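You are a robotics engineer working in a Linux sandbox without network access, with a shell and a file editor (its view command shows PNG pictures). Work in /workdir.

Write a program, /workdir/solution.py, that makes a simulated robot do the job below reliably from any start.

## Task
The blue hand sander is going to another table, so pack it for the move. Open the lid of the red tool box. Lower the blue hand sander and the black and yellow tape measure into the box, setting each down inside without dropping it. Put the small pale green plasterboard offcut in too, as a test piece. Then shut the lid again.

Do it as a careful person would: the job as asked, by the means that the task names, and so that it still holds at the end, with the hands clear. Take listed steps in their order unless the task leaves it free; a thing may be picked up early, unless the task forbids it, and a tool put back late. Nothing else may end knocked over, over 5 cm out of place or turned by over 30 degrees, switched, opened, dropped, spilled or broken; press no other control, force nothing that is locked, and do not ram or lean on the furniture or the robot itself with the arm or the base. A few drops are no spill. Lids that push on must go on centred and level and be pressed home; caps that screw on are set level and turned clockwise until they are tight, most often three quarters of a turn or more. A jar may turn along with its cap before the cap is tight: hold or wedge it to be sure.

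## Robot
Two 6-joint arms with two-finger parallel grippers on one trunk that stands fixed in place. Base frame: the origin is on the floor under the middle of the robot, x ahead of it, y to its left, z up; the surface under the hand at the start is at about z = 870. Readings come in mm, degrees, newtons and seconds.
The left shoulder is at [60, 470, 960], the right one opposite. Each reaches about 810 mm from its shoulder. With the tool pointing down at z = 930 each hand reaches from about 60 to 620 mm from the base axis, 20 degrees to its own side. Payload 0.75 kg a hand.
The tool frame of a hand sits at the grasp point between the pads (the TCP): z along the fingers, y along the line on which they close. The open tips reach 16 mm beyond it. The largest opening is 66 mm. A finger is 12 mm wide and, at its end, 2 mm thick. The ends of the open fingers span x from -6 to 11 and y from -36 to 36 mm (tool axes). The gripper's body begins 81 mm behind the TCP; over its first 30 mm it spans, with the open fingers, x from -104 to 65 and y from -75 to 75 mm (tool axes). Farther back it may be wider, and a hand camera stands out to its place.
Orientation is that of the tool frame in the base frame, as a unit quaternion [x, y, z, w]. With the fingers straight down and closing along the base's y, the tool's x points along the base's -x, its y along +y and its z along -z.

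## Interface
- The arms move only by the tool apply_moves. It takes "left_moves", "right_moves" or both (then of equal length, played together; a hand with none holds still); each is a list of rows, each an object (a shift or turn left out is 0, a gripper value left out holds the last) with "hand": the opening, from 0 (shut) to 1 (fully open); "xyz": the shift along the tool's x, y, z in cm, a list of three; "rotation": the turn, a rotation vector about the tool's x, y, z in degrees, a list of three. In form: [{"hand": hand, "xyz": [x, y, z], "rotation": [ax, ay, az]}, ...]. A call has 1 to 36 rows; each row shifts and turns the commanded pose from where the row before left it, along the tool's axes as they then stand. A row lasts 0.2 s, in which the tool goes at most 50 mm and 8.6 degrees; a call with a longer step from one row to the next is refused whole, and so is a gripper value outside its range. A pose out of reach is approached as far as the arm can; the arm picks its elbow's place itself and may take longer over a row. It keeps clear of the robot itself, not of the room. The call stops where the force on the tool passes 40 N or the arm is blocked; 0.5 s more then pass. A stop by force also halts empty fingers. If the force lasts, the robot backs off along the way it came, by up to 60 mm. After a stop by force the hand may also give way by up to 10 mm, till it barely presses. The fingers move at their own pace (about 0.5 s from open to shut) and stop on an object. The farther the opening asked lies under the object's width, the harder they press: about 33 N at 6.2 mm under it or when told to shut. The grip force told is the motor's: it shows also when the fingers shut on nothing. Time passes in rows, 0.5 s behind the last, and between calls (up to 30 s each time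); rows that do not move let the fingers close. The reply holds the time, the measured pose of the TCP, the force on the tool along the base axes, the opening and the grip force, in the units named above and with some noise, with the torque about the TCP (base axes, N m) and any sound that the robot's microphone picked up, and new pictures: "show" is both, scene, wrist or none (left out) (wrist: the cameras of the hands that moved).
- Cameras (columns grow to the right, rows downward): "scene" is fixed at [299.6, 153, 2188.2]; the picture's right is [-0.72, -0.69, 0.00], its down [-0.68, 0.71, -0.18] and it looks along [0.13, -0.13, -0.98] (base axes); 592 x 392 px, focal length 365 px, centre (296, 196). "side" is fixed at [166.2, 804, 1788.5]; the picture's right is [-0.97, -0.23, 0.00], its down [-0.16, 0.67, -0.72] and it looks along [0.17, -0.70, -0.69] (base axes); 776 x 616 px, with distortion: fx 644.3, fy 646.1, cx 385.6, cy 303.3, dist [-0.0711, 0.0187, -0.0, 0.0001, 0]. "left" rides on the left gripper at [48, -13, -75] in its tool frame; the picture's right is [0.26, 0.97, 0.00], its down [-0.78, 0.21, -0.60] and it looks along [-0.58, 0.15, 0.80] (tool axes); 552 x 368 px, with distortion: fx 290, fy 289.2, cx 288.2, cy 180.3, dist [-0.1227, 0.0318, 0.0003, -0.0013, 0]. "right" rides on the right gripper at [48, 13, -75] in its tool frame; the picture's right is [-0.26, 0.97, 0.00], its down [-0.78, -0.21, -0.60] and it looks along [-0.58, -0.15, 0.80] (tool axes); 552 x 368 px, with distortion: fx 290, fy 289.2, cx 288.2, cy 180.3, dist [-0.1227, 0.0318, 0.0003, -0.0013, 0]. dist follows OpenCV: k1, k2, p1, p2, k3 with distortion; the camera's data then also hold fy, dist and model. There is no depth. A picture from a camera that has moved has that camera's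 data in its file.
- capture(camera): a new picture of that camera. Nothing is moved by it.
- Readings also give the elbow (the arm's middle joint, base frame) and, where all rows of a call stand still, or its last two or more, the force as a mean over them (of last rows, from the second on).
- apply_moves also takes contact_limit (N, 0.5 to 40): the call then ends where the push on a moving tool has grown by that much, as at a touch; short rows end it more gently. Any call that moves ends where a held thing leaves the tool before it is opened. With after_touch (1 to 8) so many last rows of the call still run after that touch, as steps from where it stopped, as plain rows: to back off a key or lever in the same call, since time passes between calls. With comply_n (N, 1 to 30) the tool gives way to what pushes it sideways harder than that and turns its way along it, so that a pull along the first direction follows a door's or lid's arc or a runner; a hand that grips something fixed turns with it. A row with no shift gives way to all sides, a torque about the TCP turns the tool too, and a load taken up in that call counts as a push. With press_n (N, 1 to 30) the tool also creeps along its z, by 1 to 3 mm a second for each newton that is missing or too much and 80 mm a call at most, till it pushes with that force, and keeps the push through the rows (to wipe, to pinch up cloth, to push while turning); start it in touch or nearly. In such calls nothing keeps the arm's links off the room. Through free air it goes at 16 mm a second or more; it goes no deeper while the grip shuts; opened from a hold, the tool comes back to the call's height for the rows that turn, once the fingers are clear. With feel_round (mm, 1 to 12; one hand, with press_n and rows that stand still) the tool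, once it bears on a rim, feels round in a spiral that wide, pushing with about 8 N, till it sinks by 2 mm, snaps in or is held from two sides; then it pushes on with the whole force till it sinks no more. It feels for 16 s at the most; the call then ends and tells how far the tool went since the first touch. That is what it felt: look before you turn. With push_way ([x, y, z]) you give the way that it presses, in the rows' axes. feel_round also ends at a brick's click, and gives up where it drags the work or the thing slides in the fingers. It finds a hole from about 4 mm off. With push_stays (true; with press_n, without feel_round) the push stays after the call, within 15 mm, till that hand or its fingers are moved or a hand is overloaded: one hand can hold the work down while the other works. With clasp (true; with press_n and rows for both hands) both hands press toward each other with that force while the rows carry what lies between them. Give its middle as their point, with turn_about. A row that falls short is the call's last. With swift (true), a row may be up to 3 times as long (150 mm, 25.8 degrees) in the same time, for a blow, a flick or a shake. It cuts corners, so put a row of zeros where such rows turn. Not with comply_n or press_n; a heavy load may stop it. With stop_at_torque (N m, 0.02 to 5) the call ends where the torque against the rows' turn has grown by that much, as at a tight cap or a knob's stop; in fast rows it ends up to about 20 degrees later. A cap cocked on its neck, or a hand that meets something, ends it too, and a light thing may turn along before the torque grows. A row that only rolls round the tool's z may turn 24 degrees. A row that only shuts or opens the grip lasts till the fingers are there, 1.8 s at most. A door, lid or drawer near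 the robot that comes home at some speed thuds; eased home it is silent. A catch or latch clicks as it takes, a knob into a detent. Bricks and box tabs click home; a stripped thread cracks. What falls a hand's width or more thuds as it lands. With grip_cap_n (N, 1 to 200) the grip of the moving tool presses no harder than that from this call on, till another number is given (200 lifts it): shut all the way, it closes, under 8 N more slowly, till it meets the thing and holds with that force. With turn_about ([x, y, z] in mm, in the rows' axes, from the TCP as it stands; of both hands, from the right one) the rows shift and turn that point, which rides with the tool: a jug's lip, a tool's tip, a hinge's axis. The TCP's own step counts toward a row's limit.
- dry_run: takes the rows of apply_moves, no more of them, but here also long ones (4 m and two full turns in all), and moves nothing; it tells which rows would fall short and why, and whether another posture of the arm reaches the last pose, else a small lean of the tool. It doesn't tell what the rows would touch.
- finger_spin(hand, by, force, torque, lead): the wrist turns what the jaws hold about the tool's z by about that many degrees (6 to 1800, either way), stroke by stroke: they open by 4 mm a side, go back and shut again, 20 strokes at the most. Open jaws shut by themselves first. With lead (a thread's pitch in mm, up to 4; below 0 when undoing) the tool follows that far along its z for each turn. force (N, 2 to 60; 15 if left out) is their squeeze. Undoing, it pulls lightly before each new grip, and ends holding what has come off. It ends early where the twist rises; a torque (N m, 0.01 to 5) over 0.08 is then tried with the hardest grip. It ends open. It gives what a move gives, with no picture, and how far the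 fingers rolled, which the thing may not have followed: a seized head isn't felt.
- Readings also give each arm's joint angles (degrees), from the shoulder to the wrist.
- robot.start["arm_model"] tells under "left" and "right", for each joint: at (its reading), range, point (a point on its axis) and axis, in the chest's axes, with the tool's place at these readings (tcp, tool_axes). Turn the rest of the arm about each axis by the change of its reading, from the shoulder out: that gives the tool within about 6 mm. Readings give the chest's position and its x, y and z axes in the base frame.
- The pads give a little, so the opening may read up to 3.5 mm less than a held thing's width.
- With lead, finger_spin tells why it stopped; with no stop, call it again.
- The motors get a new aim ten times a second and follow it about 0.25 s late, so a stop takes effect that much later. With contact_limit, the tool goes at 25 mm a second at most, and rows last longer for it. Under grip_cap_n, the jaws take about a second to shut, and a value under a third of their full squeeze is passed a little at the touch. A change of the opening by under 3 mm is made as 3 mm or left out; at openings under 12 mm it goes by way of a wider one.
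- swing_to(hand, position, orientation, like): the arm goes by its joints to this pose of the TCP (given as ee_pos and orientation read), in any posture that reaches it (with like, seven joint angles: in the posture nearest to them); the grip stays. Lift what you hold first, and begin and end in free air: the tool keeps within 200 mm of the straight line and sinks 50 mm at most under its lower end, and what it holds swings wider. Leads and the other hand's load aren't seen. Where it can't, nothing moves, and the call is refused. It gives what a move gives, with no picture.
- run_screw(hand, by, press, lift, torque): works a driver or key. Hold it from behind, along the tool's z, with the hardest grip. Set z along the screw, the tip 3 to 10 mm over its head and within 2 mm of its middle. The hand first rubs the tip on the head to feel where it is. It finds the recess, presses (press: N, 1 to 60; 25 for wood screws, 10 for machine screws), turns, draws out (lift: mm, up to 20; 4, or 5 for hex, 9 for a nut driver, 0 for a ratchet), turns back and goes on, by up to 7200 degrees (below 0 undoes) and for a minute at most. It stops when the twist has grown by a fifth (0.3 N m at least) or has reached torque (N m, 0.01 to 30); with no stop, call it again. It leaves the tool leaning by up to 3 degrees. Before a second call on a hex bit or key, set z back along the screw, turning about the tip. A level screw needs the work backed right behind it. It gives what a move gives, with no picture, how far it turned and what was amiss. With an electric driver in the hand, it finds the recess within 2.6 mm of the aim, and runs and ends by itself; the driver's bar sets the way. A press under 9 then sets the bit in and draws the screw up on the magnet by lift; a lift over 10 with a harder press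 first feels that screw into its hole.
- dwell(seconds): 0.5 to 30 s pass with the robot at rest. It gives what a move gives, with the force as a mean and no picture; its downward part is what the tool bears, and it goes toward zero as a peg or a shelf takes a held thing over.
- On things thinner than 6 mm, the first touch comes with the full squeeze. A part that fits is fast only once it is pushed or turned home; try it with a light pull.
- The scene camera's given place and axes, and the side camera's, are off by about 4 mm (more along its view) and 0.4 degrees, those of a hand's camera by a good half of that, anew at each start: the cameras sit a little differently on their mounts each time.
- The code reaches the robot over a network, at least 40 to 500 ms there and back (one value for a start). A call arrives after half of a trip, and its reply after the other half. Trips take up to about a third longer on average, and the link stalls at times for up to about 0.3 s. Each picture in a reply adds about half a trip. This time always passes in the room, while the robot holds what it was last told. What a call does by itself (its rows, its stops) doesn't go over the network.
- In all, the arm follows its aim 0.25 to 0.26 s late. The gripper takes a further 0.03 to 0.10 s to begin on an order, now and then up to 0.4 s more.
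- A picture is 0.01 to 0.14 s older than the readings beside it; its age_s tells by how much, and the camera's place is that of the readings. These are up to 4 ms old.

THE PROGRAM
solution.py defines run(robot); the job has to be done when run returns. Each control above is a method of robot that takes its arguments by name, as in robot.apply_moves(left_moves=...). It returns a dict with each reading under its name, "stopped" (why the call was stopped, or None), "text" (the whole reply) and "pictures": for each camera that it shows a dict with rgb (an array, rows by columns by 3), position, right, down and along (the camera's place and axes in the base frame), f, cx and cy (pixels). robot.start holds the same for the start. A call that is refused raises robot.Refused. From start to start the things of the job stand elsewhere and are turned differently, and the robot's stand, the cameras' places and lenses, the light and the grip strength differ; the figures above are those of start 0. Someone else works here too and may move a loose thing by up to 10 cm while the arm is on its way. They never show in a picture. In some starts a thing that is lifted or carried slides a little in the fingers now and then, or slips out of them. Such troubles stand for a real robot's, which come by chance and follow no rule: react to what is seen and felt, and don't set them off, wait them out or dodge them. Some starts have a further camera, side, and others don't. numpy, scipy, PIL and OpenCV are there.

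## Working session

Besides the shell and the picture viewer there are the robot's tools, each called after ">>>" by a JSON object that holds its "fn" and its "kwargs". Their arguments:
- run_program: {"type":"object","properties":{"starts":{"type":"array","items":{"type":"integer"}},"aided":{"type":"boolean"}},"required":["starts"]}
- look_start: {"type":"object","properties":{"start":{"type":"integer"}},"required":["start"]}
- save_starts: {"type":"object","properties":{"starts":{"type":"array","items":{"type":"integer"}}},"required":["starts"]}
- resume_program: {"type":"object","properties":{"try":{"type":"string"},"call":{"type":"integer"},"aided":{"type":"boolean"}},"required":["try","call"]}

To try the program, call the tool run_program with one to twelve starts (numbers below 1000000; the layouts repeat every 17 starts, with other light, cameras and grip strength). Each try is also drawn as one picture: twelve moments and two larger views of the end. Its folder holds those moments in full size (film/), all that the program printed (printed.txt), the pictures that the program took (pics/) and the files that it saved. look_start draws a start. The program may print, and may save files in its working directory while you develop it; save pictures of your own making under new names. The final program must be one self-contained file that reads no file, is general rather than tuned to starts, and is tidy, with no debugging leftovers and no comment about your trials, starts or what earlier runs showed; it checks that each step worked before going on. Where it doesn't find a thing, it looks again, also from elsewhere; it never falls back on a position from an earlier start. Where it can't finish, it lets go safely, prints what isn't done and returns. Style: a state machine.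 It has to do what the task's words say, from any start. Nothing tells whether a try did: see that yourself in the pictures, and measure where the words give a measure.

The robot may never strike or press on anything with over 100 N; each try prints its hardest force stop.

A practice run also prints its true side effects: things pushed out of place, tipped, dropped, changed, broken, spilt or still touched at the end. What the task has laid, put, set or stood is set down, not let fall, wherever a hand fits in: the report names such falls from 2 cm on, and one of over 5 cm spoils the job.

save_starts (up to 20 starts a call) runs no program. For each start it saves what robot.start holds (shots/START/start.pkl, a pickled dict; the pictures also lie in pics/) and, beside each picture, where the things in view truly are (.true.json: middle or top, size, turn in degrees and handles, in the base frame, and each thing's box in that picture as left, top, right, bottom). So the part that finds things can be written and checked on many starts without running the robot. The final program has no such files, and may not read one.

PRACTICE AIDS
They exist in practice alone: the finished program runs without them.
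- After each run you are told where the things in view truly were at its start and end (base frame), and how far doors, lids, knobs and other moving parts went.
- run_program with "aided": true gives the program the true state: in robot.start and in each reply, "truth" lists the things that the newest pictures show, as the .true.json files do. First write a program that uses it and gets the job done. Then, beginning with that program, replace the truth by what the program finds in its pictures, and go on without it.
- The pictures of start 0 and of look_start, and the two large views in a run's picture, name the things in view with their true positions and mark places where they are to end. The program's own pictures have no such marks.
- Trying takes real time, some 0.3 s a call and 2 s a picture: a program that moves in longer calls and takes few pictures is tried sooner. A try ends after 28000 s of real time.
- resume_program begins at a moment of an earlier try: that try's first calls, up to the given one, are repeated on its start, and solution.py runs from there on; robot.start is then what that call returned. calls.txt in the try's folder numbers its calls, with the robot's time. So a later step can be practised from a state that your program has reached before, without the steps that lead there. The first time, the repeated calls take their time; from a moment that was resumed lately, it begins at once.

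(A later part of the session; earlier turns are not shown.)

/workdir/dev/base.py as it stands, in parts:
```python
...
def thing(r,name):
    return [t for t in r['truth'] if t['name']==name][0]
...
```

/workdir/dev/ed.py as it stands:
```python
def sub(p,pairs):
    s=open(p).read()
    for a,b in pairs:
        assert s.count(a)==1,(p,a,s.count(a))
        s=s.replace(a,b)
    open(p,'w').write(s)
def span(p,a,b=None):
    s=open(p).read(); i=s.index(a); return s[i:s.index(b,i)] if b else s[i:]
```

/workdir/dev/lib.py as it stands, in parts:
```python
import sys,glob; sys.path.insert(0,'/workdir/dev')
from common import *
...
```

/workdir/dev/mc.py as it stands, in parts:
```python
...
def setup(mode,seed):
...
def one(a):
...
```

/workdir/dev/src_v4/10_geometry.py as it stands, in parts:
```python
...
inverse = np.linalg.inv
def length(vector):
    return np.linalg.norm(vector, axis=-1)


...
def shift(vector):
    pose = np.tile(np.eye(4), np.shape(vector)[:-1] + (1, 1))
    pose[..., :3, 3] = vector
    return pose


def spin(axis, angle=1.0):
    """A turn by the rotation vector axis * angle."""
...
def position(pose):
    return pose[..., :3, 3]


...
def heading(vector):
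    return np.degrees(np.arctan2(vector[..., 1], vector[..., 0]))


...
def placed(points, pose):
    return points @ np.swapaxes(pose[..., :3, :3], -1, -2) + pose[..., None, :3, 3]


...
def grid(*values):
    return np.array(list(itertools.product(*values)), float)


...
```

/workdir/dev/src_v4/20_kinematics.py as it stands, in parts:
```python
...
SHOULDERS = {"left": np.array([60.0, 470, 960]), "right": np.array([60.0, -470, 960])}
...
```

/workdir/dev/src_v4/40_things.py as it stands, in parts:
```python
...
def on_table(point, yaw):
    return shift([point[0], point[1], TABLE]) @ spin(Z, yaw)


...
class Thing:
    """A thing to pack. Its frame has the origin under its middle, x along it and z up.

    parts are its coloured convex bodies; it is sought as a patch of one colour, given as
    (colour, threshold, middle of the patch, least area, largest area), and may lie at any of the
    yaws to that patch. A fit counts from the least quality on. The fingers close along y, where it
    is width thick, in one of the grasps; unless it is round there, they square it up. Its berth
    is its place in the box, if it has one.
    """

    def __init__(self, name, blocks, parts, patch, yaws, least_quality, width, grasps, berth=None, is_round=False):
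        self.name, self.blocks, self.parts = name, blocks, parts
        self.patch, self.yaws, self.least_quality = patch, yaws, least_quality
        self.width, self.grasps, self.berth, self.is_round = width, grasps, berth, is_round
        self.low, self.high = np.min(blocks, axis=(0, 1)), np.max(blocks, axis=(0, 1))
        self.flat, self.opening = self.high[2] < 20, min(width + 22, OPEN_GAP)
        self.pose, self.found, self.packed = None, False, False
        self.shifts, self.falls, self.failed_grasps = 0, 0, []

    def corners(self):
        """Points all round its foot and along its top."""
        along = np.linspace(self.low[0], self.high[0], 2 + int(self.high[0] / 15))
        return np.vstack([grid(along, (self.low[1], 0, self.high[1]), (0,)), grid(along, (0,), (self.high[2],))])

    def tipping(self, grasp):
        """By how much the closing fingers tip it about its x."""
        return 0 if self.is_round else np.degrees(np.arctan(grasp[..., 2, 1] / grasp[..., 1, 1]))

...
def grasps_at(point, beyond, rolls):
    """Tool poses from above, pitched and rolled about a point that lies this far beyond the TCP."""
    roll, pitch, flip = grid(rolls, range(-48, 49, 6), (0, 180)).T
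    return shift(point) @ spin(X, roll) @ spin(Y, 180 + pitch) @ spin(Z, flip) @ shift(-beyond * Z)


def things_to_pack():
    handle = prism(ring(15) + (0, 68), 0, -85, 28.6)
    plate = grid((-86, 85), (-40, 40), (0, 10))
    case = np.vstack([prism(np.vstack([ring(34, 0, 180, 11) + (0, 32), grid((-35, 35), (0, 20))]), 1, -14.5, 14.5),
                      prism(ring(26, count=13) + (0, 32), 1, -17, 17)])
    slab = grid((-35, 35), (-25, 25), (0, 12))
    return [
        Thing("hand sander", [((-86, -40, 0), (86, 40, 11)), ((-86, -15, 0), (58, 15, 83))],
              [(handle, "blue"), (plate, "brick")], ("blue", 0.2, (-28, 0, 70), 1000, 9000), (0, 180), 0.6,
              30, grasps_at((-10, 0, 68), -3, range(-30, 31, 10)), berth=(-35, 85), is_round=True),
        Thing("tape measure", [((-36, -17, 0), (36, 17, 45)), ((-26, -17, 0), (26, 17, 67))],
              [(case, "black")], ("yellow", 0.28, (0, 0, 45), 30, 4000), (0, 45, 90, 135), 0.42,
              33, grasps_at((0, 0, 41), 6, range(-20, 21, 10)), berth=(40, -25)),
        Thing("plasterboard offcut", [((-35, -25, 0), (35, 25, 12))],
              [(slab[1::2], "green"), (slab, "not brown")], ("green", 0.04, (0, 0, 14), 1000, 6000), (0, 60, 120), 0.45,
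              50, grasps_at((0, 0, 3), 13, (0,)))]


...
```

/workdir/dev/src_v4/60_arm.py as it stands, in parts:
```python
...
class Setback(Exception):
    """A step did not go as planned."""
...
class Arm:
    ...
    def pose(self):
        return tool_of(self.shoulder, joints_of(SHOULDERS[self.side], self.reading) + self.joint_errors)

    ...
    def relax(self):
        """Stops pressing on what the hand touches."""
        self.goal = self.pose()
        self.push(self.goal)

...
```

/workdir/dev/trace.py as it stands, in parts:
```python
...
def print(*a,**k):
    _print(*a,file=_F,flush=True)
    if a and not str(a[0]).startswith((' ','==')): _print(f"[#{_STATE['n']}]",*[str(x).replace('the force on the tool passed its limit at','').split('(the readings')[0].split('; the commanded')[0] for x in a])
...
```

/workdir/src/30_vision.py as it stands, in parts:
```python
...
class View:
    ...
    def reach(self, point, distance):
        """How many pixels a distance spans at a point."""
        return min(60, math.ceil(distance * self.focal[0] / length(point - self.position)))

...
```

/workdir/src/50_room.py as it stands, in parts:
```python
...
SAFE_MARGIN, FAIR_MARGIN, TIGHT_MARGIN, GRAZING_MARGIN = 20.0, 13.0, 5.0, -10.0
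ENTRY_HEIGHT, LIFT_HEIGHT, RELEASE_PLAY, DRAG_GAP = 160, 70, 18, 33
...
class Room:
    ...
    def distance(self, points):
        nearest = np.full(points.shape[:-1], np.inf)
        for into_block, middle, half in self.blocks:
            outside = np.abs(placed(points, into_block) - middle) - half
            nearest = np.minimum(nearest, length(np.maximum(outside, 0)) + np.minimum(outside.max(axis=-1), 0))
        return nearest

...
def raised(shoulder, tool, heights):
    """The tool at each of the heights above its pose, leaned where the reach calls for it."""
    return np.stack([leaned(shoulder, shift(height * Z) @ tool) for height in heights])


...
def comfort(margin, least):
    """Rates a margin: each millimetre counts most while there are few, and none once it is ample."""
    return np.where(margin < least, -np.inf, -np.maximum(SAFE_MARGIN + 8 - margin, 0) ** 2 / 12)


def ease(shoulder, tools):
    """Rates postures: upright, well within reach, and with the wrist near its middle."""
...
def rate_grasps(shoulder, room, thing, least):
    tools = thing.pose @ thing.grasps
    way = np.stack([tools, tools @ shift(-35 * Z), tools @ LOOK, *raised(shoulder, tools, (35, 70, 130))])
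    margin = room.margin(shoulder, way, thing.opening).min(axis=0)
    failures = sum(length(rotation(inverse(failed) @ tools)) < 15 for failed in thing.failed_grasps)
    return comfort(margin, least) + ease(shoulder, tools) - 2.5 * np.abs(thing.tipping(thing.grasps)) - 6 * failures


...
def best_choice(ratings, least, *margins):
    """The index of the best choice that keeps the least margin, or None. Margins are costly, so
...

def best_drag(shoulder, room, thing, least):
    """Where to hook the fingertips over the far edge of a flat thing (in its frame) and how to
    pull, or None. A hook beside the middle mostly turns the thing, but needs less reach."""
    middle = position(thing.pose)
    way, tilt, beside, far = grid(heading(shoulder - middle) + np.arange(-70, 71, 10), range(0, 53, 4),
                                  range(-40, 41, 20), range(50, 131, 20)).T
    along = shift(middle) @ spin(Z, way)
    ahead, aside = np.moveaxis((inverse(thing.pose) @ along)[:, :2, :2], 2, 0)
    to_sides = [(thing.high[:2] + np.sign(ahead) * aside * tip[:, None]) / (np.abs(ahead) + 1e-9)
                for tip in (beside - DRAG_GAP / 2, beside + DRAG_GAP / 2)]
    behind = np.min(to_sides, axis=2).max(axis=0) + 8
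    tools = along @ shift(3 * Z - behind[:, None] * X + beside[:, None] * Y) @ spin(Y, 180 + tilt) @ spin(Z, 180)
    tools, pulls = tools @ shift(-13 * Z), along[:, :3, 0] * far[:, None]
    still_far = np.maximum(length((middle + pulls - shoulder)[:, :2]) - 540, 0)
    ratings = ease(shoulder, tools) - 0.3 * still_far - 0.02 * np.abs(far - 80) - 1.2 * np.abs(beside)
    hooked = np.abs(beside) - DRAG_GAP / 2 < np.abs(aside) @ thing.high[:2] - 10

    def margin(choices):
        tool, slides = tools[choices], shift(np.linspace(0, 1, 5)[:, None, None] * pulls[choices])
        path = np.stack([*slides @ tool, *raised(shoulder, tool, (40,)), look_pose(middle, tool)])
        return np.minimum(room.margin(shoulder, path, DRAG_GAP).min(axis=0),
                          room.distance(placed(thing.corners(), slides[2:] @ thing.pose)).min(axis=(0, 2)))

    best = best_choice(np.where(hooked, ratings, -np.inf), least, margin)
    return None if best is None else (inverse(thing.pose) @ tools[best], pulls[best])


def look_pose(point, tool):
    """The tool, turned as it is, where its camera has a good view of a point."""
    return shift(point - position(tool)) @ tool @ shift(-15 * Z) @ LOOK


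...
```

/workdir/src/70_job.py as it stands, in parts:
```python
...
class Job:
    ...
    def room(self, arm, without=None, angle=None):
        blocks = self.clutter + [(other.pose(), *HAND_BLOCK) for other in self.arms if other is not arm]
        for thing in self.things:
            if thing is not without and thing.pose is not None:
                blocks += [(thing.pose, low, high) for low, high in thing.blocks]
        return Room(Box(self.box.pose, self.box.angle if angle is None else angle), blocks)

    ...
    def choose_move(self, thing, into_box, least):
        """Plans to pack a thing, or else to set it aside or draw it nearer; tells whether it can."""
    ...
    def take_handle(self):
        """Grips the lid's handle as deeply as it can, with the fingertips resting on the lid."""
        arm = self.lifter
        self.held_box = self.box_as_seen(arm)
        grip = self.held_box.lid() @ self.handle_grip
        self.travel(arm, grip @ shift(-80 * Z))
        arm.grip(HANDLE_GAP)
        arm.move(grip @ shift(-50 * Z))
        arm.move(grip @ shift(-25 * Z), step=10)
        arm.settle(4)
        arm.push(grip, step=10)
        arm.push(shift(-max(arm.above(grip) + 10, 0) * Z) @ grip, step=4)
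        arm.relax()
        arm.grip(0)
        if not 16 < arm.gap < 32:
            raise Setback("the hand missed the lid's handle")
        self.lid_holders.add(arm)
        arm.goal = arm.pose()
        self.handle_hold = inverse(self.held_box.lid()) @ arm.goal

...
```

```bash
cd /workdir/dev && cp -r ../src src_v5 && cat > /tmp/e.py <<'EOF'
import sys; sys.path.insert(0,'/workdir/dev')
from ed import *
sub('/workdir/src/60_arm.py',[('''        """Stops pressing on what the hand touches."""
        self.goal = self.pose()
''','''        """Stops pressing on what the hand touches, and leads no joint either way, so that none creeps."""
        self.goal, self.growing = self.pose(), np.full(6, 0.5)
''')])
sub('/workdir/src/70_job.py',[('''        if not 16 < arm.gap < 32:
            raise Setback("the hand missed the lid's handle")''','''        if not 21 < arm.gap < 32:
            raise Setback("the hand has no good hold on the lid's handle")''')])
EOF
python /tmp/e.py; cat > far.py <<'EOF'
# map of what can be done with the offcut at radius r and angle a (long axis against the azimuth)
from mc import *
def f(a):
    r,al=a
    g,j=setup('lay',16); arm=j.arms[1]; arm.shoulder=SHOULDERS['right'].copy(); t=j.things[2]; az=4
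    t.pose=on_table(arm.shoulder+r*spin(Z,az)[:3,0],az+al)
    for least,c in ((TIGHT_MARGIN,'pd'),(GRAZING_MARGIN,'PD')):
        if j.choose_move(t,False,least): return c[j.pull is not None]
    return '.'
if __name__=='__main__':
    rs=range(680,785,8); als=range(-90,90,10)
    with mp.Pool(2) as P: A=np.array(P.map(f,list(itertools.product(rs,als)),1)).reshape(len(rs),-1)
    for r,row in zip(rs,A): print(r,' '.join(row))
EOF
time python far.py
```

```text
680 d d d d d p p p p p p p p p d d d d
688 d d d d d d p p p p p p p p d d d d
696 d d d d d d p p p p p p p d d d d d
704 d d d d d d p p p p p p p d d d d d
712 D D d d d d p p p p p p p d d d d D
720 . D D D d d d p p p p p d d d D D D
728 . . . D D D D D p p p D D D D D . .
736 . . . . . . . D p p p D . . . . . .
744 . . . . . . . . . . . . . . . . . .
752 . . . . . . . . . . . . . . . . . .
760 . . . . . . . . . . . . . . . . . .
768 . . . . . . . . . . . . . . . . . .
776 . . . . . . . . . . . . . . . . . .
784 . . . . . . . . . . . . . . . . . .
real	0m22.455s
user	0m41.534s
sys	0m1.435s
```

```bash
cd /workdir/dev && cat > /tmp/e.py <<'EOF'
import sys; sys.path.insert(0,'/workdir/dev')
from ed import *
p='/workdir/src/50_room.py'
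old=span(p,'def best_drag','def look_pose')
new='''def pushed(thing, tips, pulls):
    """The middle and the long axis of a flat thing after fingertips have been pulled along the
    table from where they were set down. All are complex numbers: x + iy."""
    middle, axis = complex(*position(thing.pose)[:2]), complex(*thing.pose[:2, 0])
    gyration = 0.3 * np.sum(thing.high[:2] ** 2)
    for share, tip in itertools.product(np.linspace(0, 1, 30), tips):
        point = (tip + share * pulls - middle) / axis
        past_end, past_side = thing.high[0] - np.abs(point.real), thing.high[1] - np.abs(point.imag)
        inward = -np.where(past_end < past_side, np.sign(point.real), 1j * np.sign(point.imag))
        lever = (point.conjugate() * inward).imag
        slide = np.maximum(np.minimum(past_end, past_side), 0) / (1 + lever ** 2 / gyration)
        middle, axis = middle + slide * inward * axis, axis * np.exp(1j * slide * lever / gyration)
    return middle, axis


def remoteness(shoulder, middle, axis):
    """Grows with a flat thing's distance, and with that of a wrist whose hand takes it end on."""
    away = middle - complex(*shoulder[:2])
    wrist = np.minimum(np.abs(away + 180 * axis), np.abs(away - 180 * axis))
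    return np.maximum(np.abs(away) - 540, 0) + 0.5 * np.maximum(wrist - 560, 0)


def best_drag(shoulder, room, thing, least):
    """Where to set the fingertips behind an edge of a flat thing (in its frame) and how to pull,
    or None. A pull beside the middle, or askew to the hand, mostly turns it but needs less reach."""
    middle, inward = position(thing.pose), heading(shoulder - position(thing.pose))
    way, askew, beside, far = grid(range(-100, 101, 10), (0, 0.5, 1), range(-50, 51, 10), range(50, 131, 20)).T
    along, twist = shift(middle) @ spin(Z, inward + way), -askew * way
    ahead, aside = np.moveaxis((inverse(thing.pose) @ along)[:, :2, :2], 2, 0)
    tips = beside * 1j + np.array([[-1j], [1j]]) * DRAG_GAP / 2 * np.exp(1j * np.radians(twist))
    to_sides = (thing.high[:2] + np.sign(ahead) * aside * tips.imag[..., None]) / (np.abs(ahead) + 1e-9)
    in_line = np.abs(tips.imag) < np.abs(aside) @ thing.high[:2] + 6
    behind = np.where(in_line, to_sides.min(axis=2) + tips.real, 0).max(axis=0) + 8
    pull = np.exp(1j * np.radians(inward + way))
    left = np.mean([remoteness(shoulder, *pushed(thing, complex(*middle[:2]) + (tips - behind + miss) * pull, far * pull))
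                    for miss in (-6j, 0, 6j)], axis=0)
    gain = remoteness(shoulder, complex(*middle[:2]), complex(*thing.pose[:2, 0])) - left
    ratings = np.where(gain > 5, 0.3 * gain - 0.02 * np.abs(far - 80) - 0.4 * np.abs(beside) - 0.2 * np.abs(twist), -np.inf)
    tools = along @ shift(3 * Z - behind[:, None] * X + beside[:, None] * Y) @ spin(Z, twist)
    tilts = np.arange(0, 53, 4)
    tools = (tools[:, None] @ spin(Y, 180 + tilts) @ spin(Z, 180) @ shift(-13 * Z)).reshape(-1, 4, 4)
    pulls = np.repeat(along[:, :3, 0] * far[:, None], len(tilts), axis=0)

    def margin(choices):
        tool, slides = tools[choices], shift(np.linspace(0, 1, 5)[:, None, None] * pulls[choices])
        path = np.stack([*slides @ tool, *raised(shoulder, tool, (40,)), look_pose(middle, tool)])
        return np.minimum(room.margin(shoulder, path, DRAG_GAP).min(axis=0),
                          room.distance(placed(thing.corners(), slides[2:] @ thing.pose)).min(axis=(0, 2)))

    best = best_choice(np.repeat(ratings, len(tilts)) + ease(shoulder, tools), least, margin)
    return None if best is None else (inverse(thing.pose) @ tools[best], pulls[best])


'''
sub(p,[(old,new)])
sub('/workdir/src/40_things.py',[("50, grasps_at((0, 0, 3), 13, (0,)))]","50, np.vstack([grasps_at((x, 0, 3), 13, (0,)) for x in (0, -22, 22)]))]")])
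EOF
python /tmp/e.py; time python far.py
```

```text
680 d d d d d p p p p p p p p p p d d d
688 d d d d d d p p p p p p p p d d d d
696 d d d d d d p p p p p p p p d d d d
704 d d d d d d p p p p p p p p d d d d
712 d d d d d d p p p p p p p d d d d d
720 d d d d d d d p p p p p p d d d d d
728 d d d d d d d p p p p p p d d d d d
736 d d d d d d d p p p p p d d d d d d
744 d d d d d d d p p p p p d d d d d d
752 d d d d d D D D p p p D D D d d d d
760 d d d d d D D . . p . . D D d d d d
768 D d d d d . . . . . . . . . d d d d
776 . D D d d . . . . . . . . . d d D D
784 . . . D D . . . . . . . . . D D . .
real	0m41.737s
user	1m18.633s
sys	0m2.355s
```

```bash
cd /workdir/dev && cat > /tmp/e.py <<'EOF'
import sys; sys.path.insert(0,'/workdir/dev')
from ed import *
sub('/workdir/src/40_things.py',[("50, np.vstack([grasps_at((x, 0, 3), 13, (0,)) for x in (0, -22, 22)]))]","50, [grasps_at((x, 0, 3), 13, (0,)) for x in (0, -20, 20)])]"),
("30, grasps_at((-10, 0, 68), -3, range(-30, 31, 10)),","30, [grasps_at((-10, 0, 68), -3, range(-30, 31, 10))],"),
("33, grasps_at((0, 0, 41), 6, range(-20, 21, 10)),","33, [grasps_at((0, 0, 41), 6, range(-20, 21, 10))],"),
('''    is width thick, in one of the grasps; unless it is round there, they square it up. Its berth
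    is its place in the box, if it has one.
''','''    is width thick, in one of the sets of grasps, best in the first; unless it is round there, they
    square it up. Its berth is its place in the box, if it has one.
'''),
("        self.width, self.grasps, self.berth, self.is_round = width, grasps, berth, is_round\n",
"""        self.width, self.grasps, self.berth, self.is_round = width, np.vstack(grasps), berth, is_round
        self.makeshift = np.arange(len(self.grasps)) >= len(grasps[0])
"""),
])
sub('/workdir/src/50_room.py',[("    return comfort(margin, least) + ease(shoulder, tools) - 2.5 * np.abs(thing.tipping(thing.grasps)) - 6 * failures\n",
"""    faults = 2.5 * np.abs(thing.tipping(thing.grasps)) + 6 * failures + 20 * thing.makeshift
    return comfort(margin, least) + ease(shoulder, tools) - faults
""")])
EOF
python /tmp/e.py; cat > far2.py <<'EOF'
# closed loop with a frictional pusher: number of drags till a pinch (x = stuck)
from mc import *
def truepush(t,tool,pull,g,mu):
    m=complex(*position(t.pose)[:2]); ax=complex(*t.pose[:2,0]); c2=530; err=complex(*g.normal(0,3,2))
    tips=[complex(*position(tool@shift([0,s*DRAG_GAP/2,13]))[:2])+err for s in (1,-1)]; p=complex(*pull[:2]); N=150
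    for tip in tips:
        q=(tip-m)/ax
        if abs(q.real)<35 and abs(q.imag)<25: return t.pose
    for sh in np.linspace(0,1,N):
        for tip in tips:
            q=(tip+sh*p-m)/ax; dx,dy=35-abs(q.real),25-abs(q.imag)
            if min(dx,dy)<=0: continue
            n=-np.sign(q.real) if dx<dy else -1j*np.sign(q.imag); v=p/ax/abs(p)
            f=(c2*v+(q.conjugate()*v).real*q); f/=abs(f)
            a=np.clip(np.angle(f/n),-np.arctan(mu),np.arctan(mu)); f=n*np.exp(1j*a)
            lev=(q.conjugate()*f).imag; mv=f+1j*q*lev/c2; k=min(dx,dy)/max((mv/n).real,0.2)
            m+=k*f*ax; ax*=np.exp(1j*k*lev/c2)
    return on_table((m.real,m.imag),np.degrees(np.angle(ax)))
def f(a):
    r,al,mu=a
    g,j=setup('lay',16); g=np.random.default_rng(r*1000+al+500); arm=j.arms[1]; arm.shoulder=SHOULDERS['right'].copy(); t=j.things[2]; az=4
    t.pose=on_table(arm.shoulder+r*spin(Z,az)[:3,0],az+al); log=[]
    for n in range(7):
        ok=j.choose_move(t,False,TIGHT_MARGIN) or j.choose_move(t,False,GRAZING_MARGIN)
        d=position(t.pose)-arm.shoulder; log.append(f'{length(d[:2]):.0f}/{(heading(t.pose[:3,0])-heading(d)+90)%180-90:.0f}')
        if not ok: return 'x',log
        if j.pull is None: return str(n),log
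        T=t.pose@j.grasp; log.append(f'[w{(heading(j.pull)-heading(-d)+180)%360-180:.0f} h{(heading(T[:3,2])-heading(d)+180)%360-180:.0f} f{length(j.pull):.0f} t{np.degrees(np.arccos(-T[2,2])):.0f}]')
        t.pose=truepush(t,T,j.pull,g,mu)
    return 'L',log
if __name__=='__main__':
    rs=eval(sys.argv[1]); als=range(-90,90,15); mu=float(sys.argv[2])
    with mp.Pool(2) as P: Rs=P.map(f,list(itertools.product(rs,als,[mu])),1)
    for r,row in zip(rs,np.array([x[0] for x in Rs]).reshape(len(rs),-1)): print(r,' '.join(row))
    if len(sys.argv)>3:
        for c,l in Rs: print(c,*l)
EOF
time python far2.py "(660,700,720,735,748,760,770)" 0.6 v
```

```text
660 1 1 1 1 0 0 0 0 0 0 1 1
700 1 1 1 1 0 0 0 0 0 1 2 1
720 1 2 2 2 1 0 0 0 0 2 1 2
735 x x 2 1 1 0 0 0 1 1 2 x
748 x x x x 5 0 0 0 2 x L x
760 L x x x 3 x x x 1 x x x
770 L x x x x x x x x x x x
1 660/-90 [w0 h0 f130 t36] 532/-89
1 660/-75 [w0 h0 f130 t40] 544/90
1 660/-60 [w0 h0 f130 t36] 538/-47
1 660/-45 [w0 h0 f130 t40] 543/-62
0 660/-30
0 660/-15
0 660/0
0 660/15
0 660/30
0 660/45
1 660/60 [w-10 h-10 f130 t40] 548/80
1 660/75 [w-10 h-10 f130 t40] 546/79
1 700/-90 [w10 h10 f130 t48] 584/-77
1 700/-75 [w10 h10 f130 t48] 582/-78
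1 700/-60 [w-20 h-10 f130 t48] 590/-66
1 700/-45 [w10 h10 f130 t48] 582/-35
0 700/-30
0 700/-15
0 700/0
0 700/15
0 700/30
1 700/45 [w-10 h-10 f130 t48] 585/36
2 700/60 [w-40 h0 f130 t44] 609/87 [w0 h0 f90 t28] 524/-89
1 700/75 [w-10 h-10 f130 t48] 574/79
1 720/-90 [w80 h0 f90 t40] 734/-22
2 720/-75 [w-90 h0 f130 t44] 701/-30 [w20 h10 f130 t48] 588/-35
2 720/-60 [w-90 h0 f130 t44] 713/-46 [w20 h10 f50 t44] 696/-2
2 720/-45 [w90 h0 f70 t44] 713/-41 [w90 h0 f70 t40] 709/-35
1 720/-30 [w90 h0 f50 t40] 727/-8
0 720/-15
0 720/0
0 720/15
0 720/30
2 720/45 [w-90 h0 f70 t44] 709/53 [w80 h0 f130 t44] 670/1
1 720/60 [w90 h0 f130 t44] 708/39
2 720/75 [w90 h0 f130 t44] 725/77 [w-90 h-0 f90 t40] 747/9
x 735/-90 [w90 h0 f110 t44] 764/-11
x 735/-75 [w100 h-0 f50 t40] 753/-39 [w90 h0 f70 t52] 764/1
2 735/-60 [w100 h-0 f50 t40] 752/-20 [w20 h10 f50 t52] 747/5
1 735/-45 [w100 h-0 f70 t40] 744/-4
1 735/-30 [w90 h0 f50 t44] 741/-10
0 735/-15
0 735/0
0 735/15
1 735/30 [w-90 h0 f50 t44] 740/18
1 735/45 [w-100 h0 f70 t40] 748/-1
2 735/60 [w-100 h0 f50 t40] 752/19 [w-30 h-15 f50 t52] 748/-9
x 735/75 [w-100 h0 f50 t40] 754/40 [w-90 h0 f70 t52] 773/17
x 748/-90 [w-60 h-0 f50 t44] 748/58 [w-90 h-0 f70 t40] 754/25 [w-90 h-0 f50 t52] 763/-1
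x 748/-75 [w100 h0 f50 t44] 765/-44 [w100 h0 f50 t44] 767/-36
x 748/-60 [w90 h0 f70 t40] 752/-34 [w100 h0 f50 t52] 755/-23 [w90 h0 f50 t52] 766/6
x 748/-45 [w100 h0 f70 t40] 752/-22 [w90 h0 f50 t52] 765/9
5 748/-30 [w50 h0 f90 t48] 748/-30 [w50 h0 f90 t48] 748/-30 [w50 h0 f90 t48] 748/-30 [w50 h0 f90 t48] 748/-30 [w50 h0 f90 t48] 746/6
0 748/-15
0 748/0
0 748/15
2 748/30 [w-50 h0 f90 t48] 748/30 [w-50 h0 f90 t48] 745/-10
x 748/45 [w-100 h0 f70 t40] 748/45 [w-100 h0 f70 t40] 755/11
L 748/60 [w-90 h0 f70 t40] 748/60 [w-90 h0 f70 t40] 748/60 [w-90 h0 f70 t40] 748/60 [w-90 h0 f70 t40] 748/60 [w-90 h0 f70 t40] 748/60 [w-90 h0 f70 t40] 754/25 [w-90 h0 f50 t52]
x 748/75 [w-100 h0 f50 t44] 766/37
L 760/-90 [w60 h0 f50 t48] 760/-90 [w60 h0 f50 t48] 760/-90 [w60 h0 f50 t48] 760/-90 [w60 h0 f50 t48] 760/-90 [w60 h0 f50 t48] 760/-90 [w60 h0 f50 t48] 760/-90 [w60 h0 f50 t48]
x 760/-75 [w100 h0 f50 t48] 779/-39
x 760/-60 [w90 h0 f70 t44] 760/-60 [w90 h0 f70 t44] 760/-60 [w90 h0 f70 t44] 760/-60 [w90 h0 f70 t44] 766/-28
x 760/-45 [w100 h0 f70 t44] 767/-11
3 760/-30 [w50 h0 f70 t52] 760/-30 [w50 h0 f70 t52] 760/-30 [w50 h0 f70 t52] 758/3
x 760/-15
x 760/0
x 760/15
1 760/30 [w-50 h0 f70 t52] 758/-4
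x 760/45 [w-100 h0 f70 t44] 767/12
x 760/60 [w-90 h0 f70 t44] 767/21
x 760/75 [w-100 h0 f50 t48] 778/41
L 770/-90 [w-60 h-0 f50 t52] 770/-90 [w-60 h-0 f50 t52] 770/-90 [w-60 h-0 f50 t52] 770/-90 [w-60 h-0 f50 t52] 770/-90 [w-60 h-0 f50 t52] 770/-90 [w-60 h-0 f50 t52] 770/-90 [w-60 h-0 f50 t52]
x 770/-75 [w100 h0 f50 t52] 790/-37
x 770/-60 [w100 h0 f50 t48] 782/-21
x 770/-45 [w100 h0 f50 t48] 774/-32
x 770/-30
x 770/-15
x 770/0
x 770/15
x 770/30
x 770/45 [w-100 h0 f50 t48] 774/21
x 770/60 [w-100 h0 f50 t48] 784/18
x 770/75 [w-100 h0 f50 t52] 791/36
real	0m28.211s
user	0m52.571s
sys	0m1.616s
```

```bash
cd /workdir && ls && ls dev && wc -l src/*.py && diff -r dev/src_v5 src
```

```text
dev
pics
runs
shots
solution.py
src
start0
view
ang.py
audit.py
b1.py
b2.py
b3.py
base.py
build.sh
c1.py
c2.py
c3.py
calib.py
common.py
drift.py
e1.py
e2.py
e3.py
e4.py
e5.py
ed.py
f1.py
f2.py
f3.py
f4.py
far.py
far2.py
final_v1.py
final_v2.py
fitlid.py
g1.py
g2.py
g3.py
g4.py
g5.py
g6.py
h1.py
hg.py
inhand.py
lay.py
lay2.py
lib.py
m1.py
mc.py
moved.py
moved2.py
p1.py
p2.py
p3.py
p4.py
p5.py
p6.py
p7.py
p8.py
p9.py
q1.py
q2.py
q3.py
q4.py
r1.py
s1.py
s2.py
s3.py
shape.py
show.py
sights.py
src_v1
src_v2
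src_v3
src_v4
src_v5
t1.py
t2.py
t3.py
tr.py
trace.py
v1.py
v2.py
v3.py
x1.py
x2.py
x3.py
x4.py
x5.py
x6.py
x7.py
x8.py
x9.py
  102 src/10_geometry.py
   58 src/20_kinematics.py
  184 src/30_vision.py
  167 src/40_things.py
  272 src/50_room.py
  159 src/60_arm.py
  666 src/70_job.py
 1608 total
diff -r dev/src_v5/40_things.py src/40_things.py
32,33c32,33
<     is width thick, in one of the grasps; unless it is round there, they square it up. Its berth
<     is its place in the box, if it has one.
---
>     is width thick, in one of the sets of grasps, best in the first; unless it is round there, they
>     square it up. Its berth is its place in the box, if it has one.
39c39,40
<         self.width, self.grasps, self.berth, self.is_round = width, grasps, berth, is_round
---
>         self.width, self.grasps, self.berth, self.is_round = width, np.vstack(grasps), berth, is_round
>         self.makeshift = np.arange(len(self.grasps)) >= len(grasps[0])
98c99
<               30, grasps_at((-10, 0, 68), -3, range(-30, 31, 10)), berth=(-35, 85), is_round=True),
---
>               30, [grasps_at((-10, 0, 68), -3, range(-30, 31, 10))], berth=(-35, 85), is_round=True),
101c102
<               33, grasps_at((0, 0, 41), 6, range(-20, 21, 10)), berth=(40, -25)),
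---
>               33, [grasps_at((0, 0, 41), 6, range(-20, 21, 10))], berth=(40, -25)),
104c105
<               50, grasps_at((0, 0, 3), 13, (0,)))]
---
>               50, [grasps_at((x, 0, 3), 13, (0,)) for x in (0, -20, 20)])]
diff -r dev/src_v5/50_room.py src/50_room.py
113c113,114
<     return comfort(margin, least) + ease(shoulder, tools) - 2.5 * np.abs(thing.tipping(thing.grasps)) - 6 * failures
---
>     faults = 2.5 * np.abs(thing.tipping(thing.grasps)) + 6 * failures + 20 * thing.makeshift
>     return comfort(margin, least) + ease(shoulder, tools) - faults
173a175,196
> def pushed(thing, tips, pulls):
>     """The middle and the long axis of a flat thing after fingertips have been pulled along the
>     table from where they were set down. All are complex numbers: x + iy."""
>     middle, axis = complex(*position(thing.pose)[:2]), complex(*thing.pose[:2, 0])
>     gyration = 0.3 * np.sum(thing.high[:2] ** 2)
>     for share, tip in itertools.product(np.linspace(0, 1, 30), tips):
>         point = (tip + share * pulls - middle) / axis
>         past_end, past_side = thing.high[0] - np.abs(point.real), thing.high[1] - np.abs(point.imag)
>         inward = -np.where(past_end < past_side, np.sign(point.real), 1j * np.sign(point.imag))
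>         lever = (point.conjugate() * inward).imag
>         slide = np.maximum(np.minimum(past_end, past_side), 0) / (1 + lever ** 2 / gyration)
>         middle, axis = middle + slide * inward * axis, axis * np.exp(1j * slide * lever / gyration)
>     return middle, axis
> 
> 
> def remoteness(shoulder, middle, axis):
>     """Grows with a flat thing's distance, and with that of a wrist whose hand takes it end on."""
>     away = middle - complex(*shoulder[:2])
>     wrist = np.minimum(np.abs(away + 180 * axis), np.abs(away - 180 * axis))
>     return np.maximum(np.abs(away) - 540, 0) + 0.5 * np.maximum(wrist - 560, 0)
> 
> 
175,180c198,202
<     """Where to hook the fingertips over the far edge of a flat thing (in its frame) and how to
<     pull, or None. A hook beside the middle mostly turns the thing, but needs less reach."""
<     middle = position(thing.pose)
<     way, tilt, beside, far = grid(heading(shoulder - middle) + np.arange(-70, 71, 10), range(0, 53, 4),
<                                   range(-40, 41, 20), range(50, 131, 20)).T
<     along = shift(middle) @ spin(Z, way)
---
>     """Where to set the fingertips behind an edge of a flat thing (in its frame) and how to pull,
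>     or None. A pull beside the middle, or askew to the hand, mostly turns it but needs less reach."""
>     middle, inward = position(thing.pose), heading(shoulder - position(thing.pose))
>     way, askew, beside, far = grid(range(-100, 101, 10), (0, 0.5, 1), range(-50, 51, 10), range(50, 131, 20)).T
>     along, twist = shift(middle) @ spin(Z, inward + way), -askew * way
182,189c204,216
<     to_sides = [(thing.high[:2] + np.sign(ahead) * aside * tip[:, None]) / (np.abs(ahead) + 1e-9)
<                 for tip in (beside - DRAG_GAP / 2, beside + DRAG_GAP / 2)]
<     behind = np.min(to_sides, axis=2).max(axis=0) + 8
<     tools = along @ shift(3 * Z - behind[:, None] * X + beside[:, None] * Y) @ spin(Y, 180 + tilt) @ spin(Z, 180)
<     tools, pulls = tools @ shift(-13 * Z), along[:, :3, 0] * far[:, None]
<     still_far = np.maximum(length((middle + pulls - shoulder)[:, :2]) - 540, 0)
<     ratings = ease(shoulder, tools) - 0.3 * still_far - 0.02 * np.abs(far - 80) - 1.2 * np.abs(beside)
<     hooked = np.abs(beside) - DRAG_GAP / 2 < np.abs(aside) @ thing.high[:2] - 10
---
>     tips = beside * 1j + np.array([[-1j], [1j]]) * DRAG_GAP / 2 * np.exp(1j * np.radians(twist))
>     to_sides = (thing.high[:2] + np.sign(ahead) * aside * tips.imag[..., None]) / (np.abs(ahead) + 1e-9)
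>     in_line = np.abs(tips.imag) < np.abs(aside) @ thing.high[:2] + 6
>     behind = np.where(in_line, to_sides.min(axis=2) + tips.real, 0).max(axis=0) + 8
>     pull = np.exp(1j * np.radians(inward + way))
>     left = np.mean([remoteness(shoulder, *pushed(thing, complex(*middle[:2]) + (tips - behind + miss) * pull, far * pull))
>                     for miss in (-6j, 0, 6j)], axis=0)
>     gain = remoteness(shoulder, complex(*middle[:2]), complex(*thing.pose[:2, 0])) - left
>     ratings = np.where(gain > 5, 0.3 * gain - 0.02 * np.abs(far - 80) - 0.4 * np.abs(beside) - 0.2 * np.abs(twist), -np.inf)
>     tools = along @ shift(3 * Z - behind[:, None] * X + beside[:, None] * Y) @ spin(Z, twist)
>     tilts = np.arange(0, 53, 4)
>     tools = (tools[:, None] @ spin(Y, 180 + tilts) @ spin(Z, 180) @ shift(-13 * Z)).reshape(-1, 4, 4)
>     pulls = np.repeat(along[:, :3, 0] * far[:, None], len(tilts), axis=0)
197c224
<     best = best_choice(np.where(hooked, ratings, -np.inf), least, margin)
---
>     best = best_choice(np.repeat(ratings, len(tilts)) + ease(shoulder, tools), least, margin)
diff -r dev/src_v5/60_arm.py src/60_arm.py
122,123c122,123
<         """Stops pressing on what the hand touches."""
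<         self.goal = self.pose()
---
>         """Stops pressing on what the hand touches, and leads no joint either way, so that none creeps."""
>         self.goal, self.growing = self.pose(), np.full(6, 0.5)
diff -r dev/src_v5/70_job.py src/70_job.py
346,347c346,347
<         if not 16 < arm.gap < 32:
<             raise Setback("the hand missed the lid's handle")
---
>         if not 21 < arm.gap < 32:
>             raise Setback("the hand has no good hold on the lid's handle")
```

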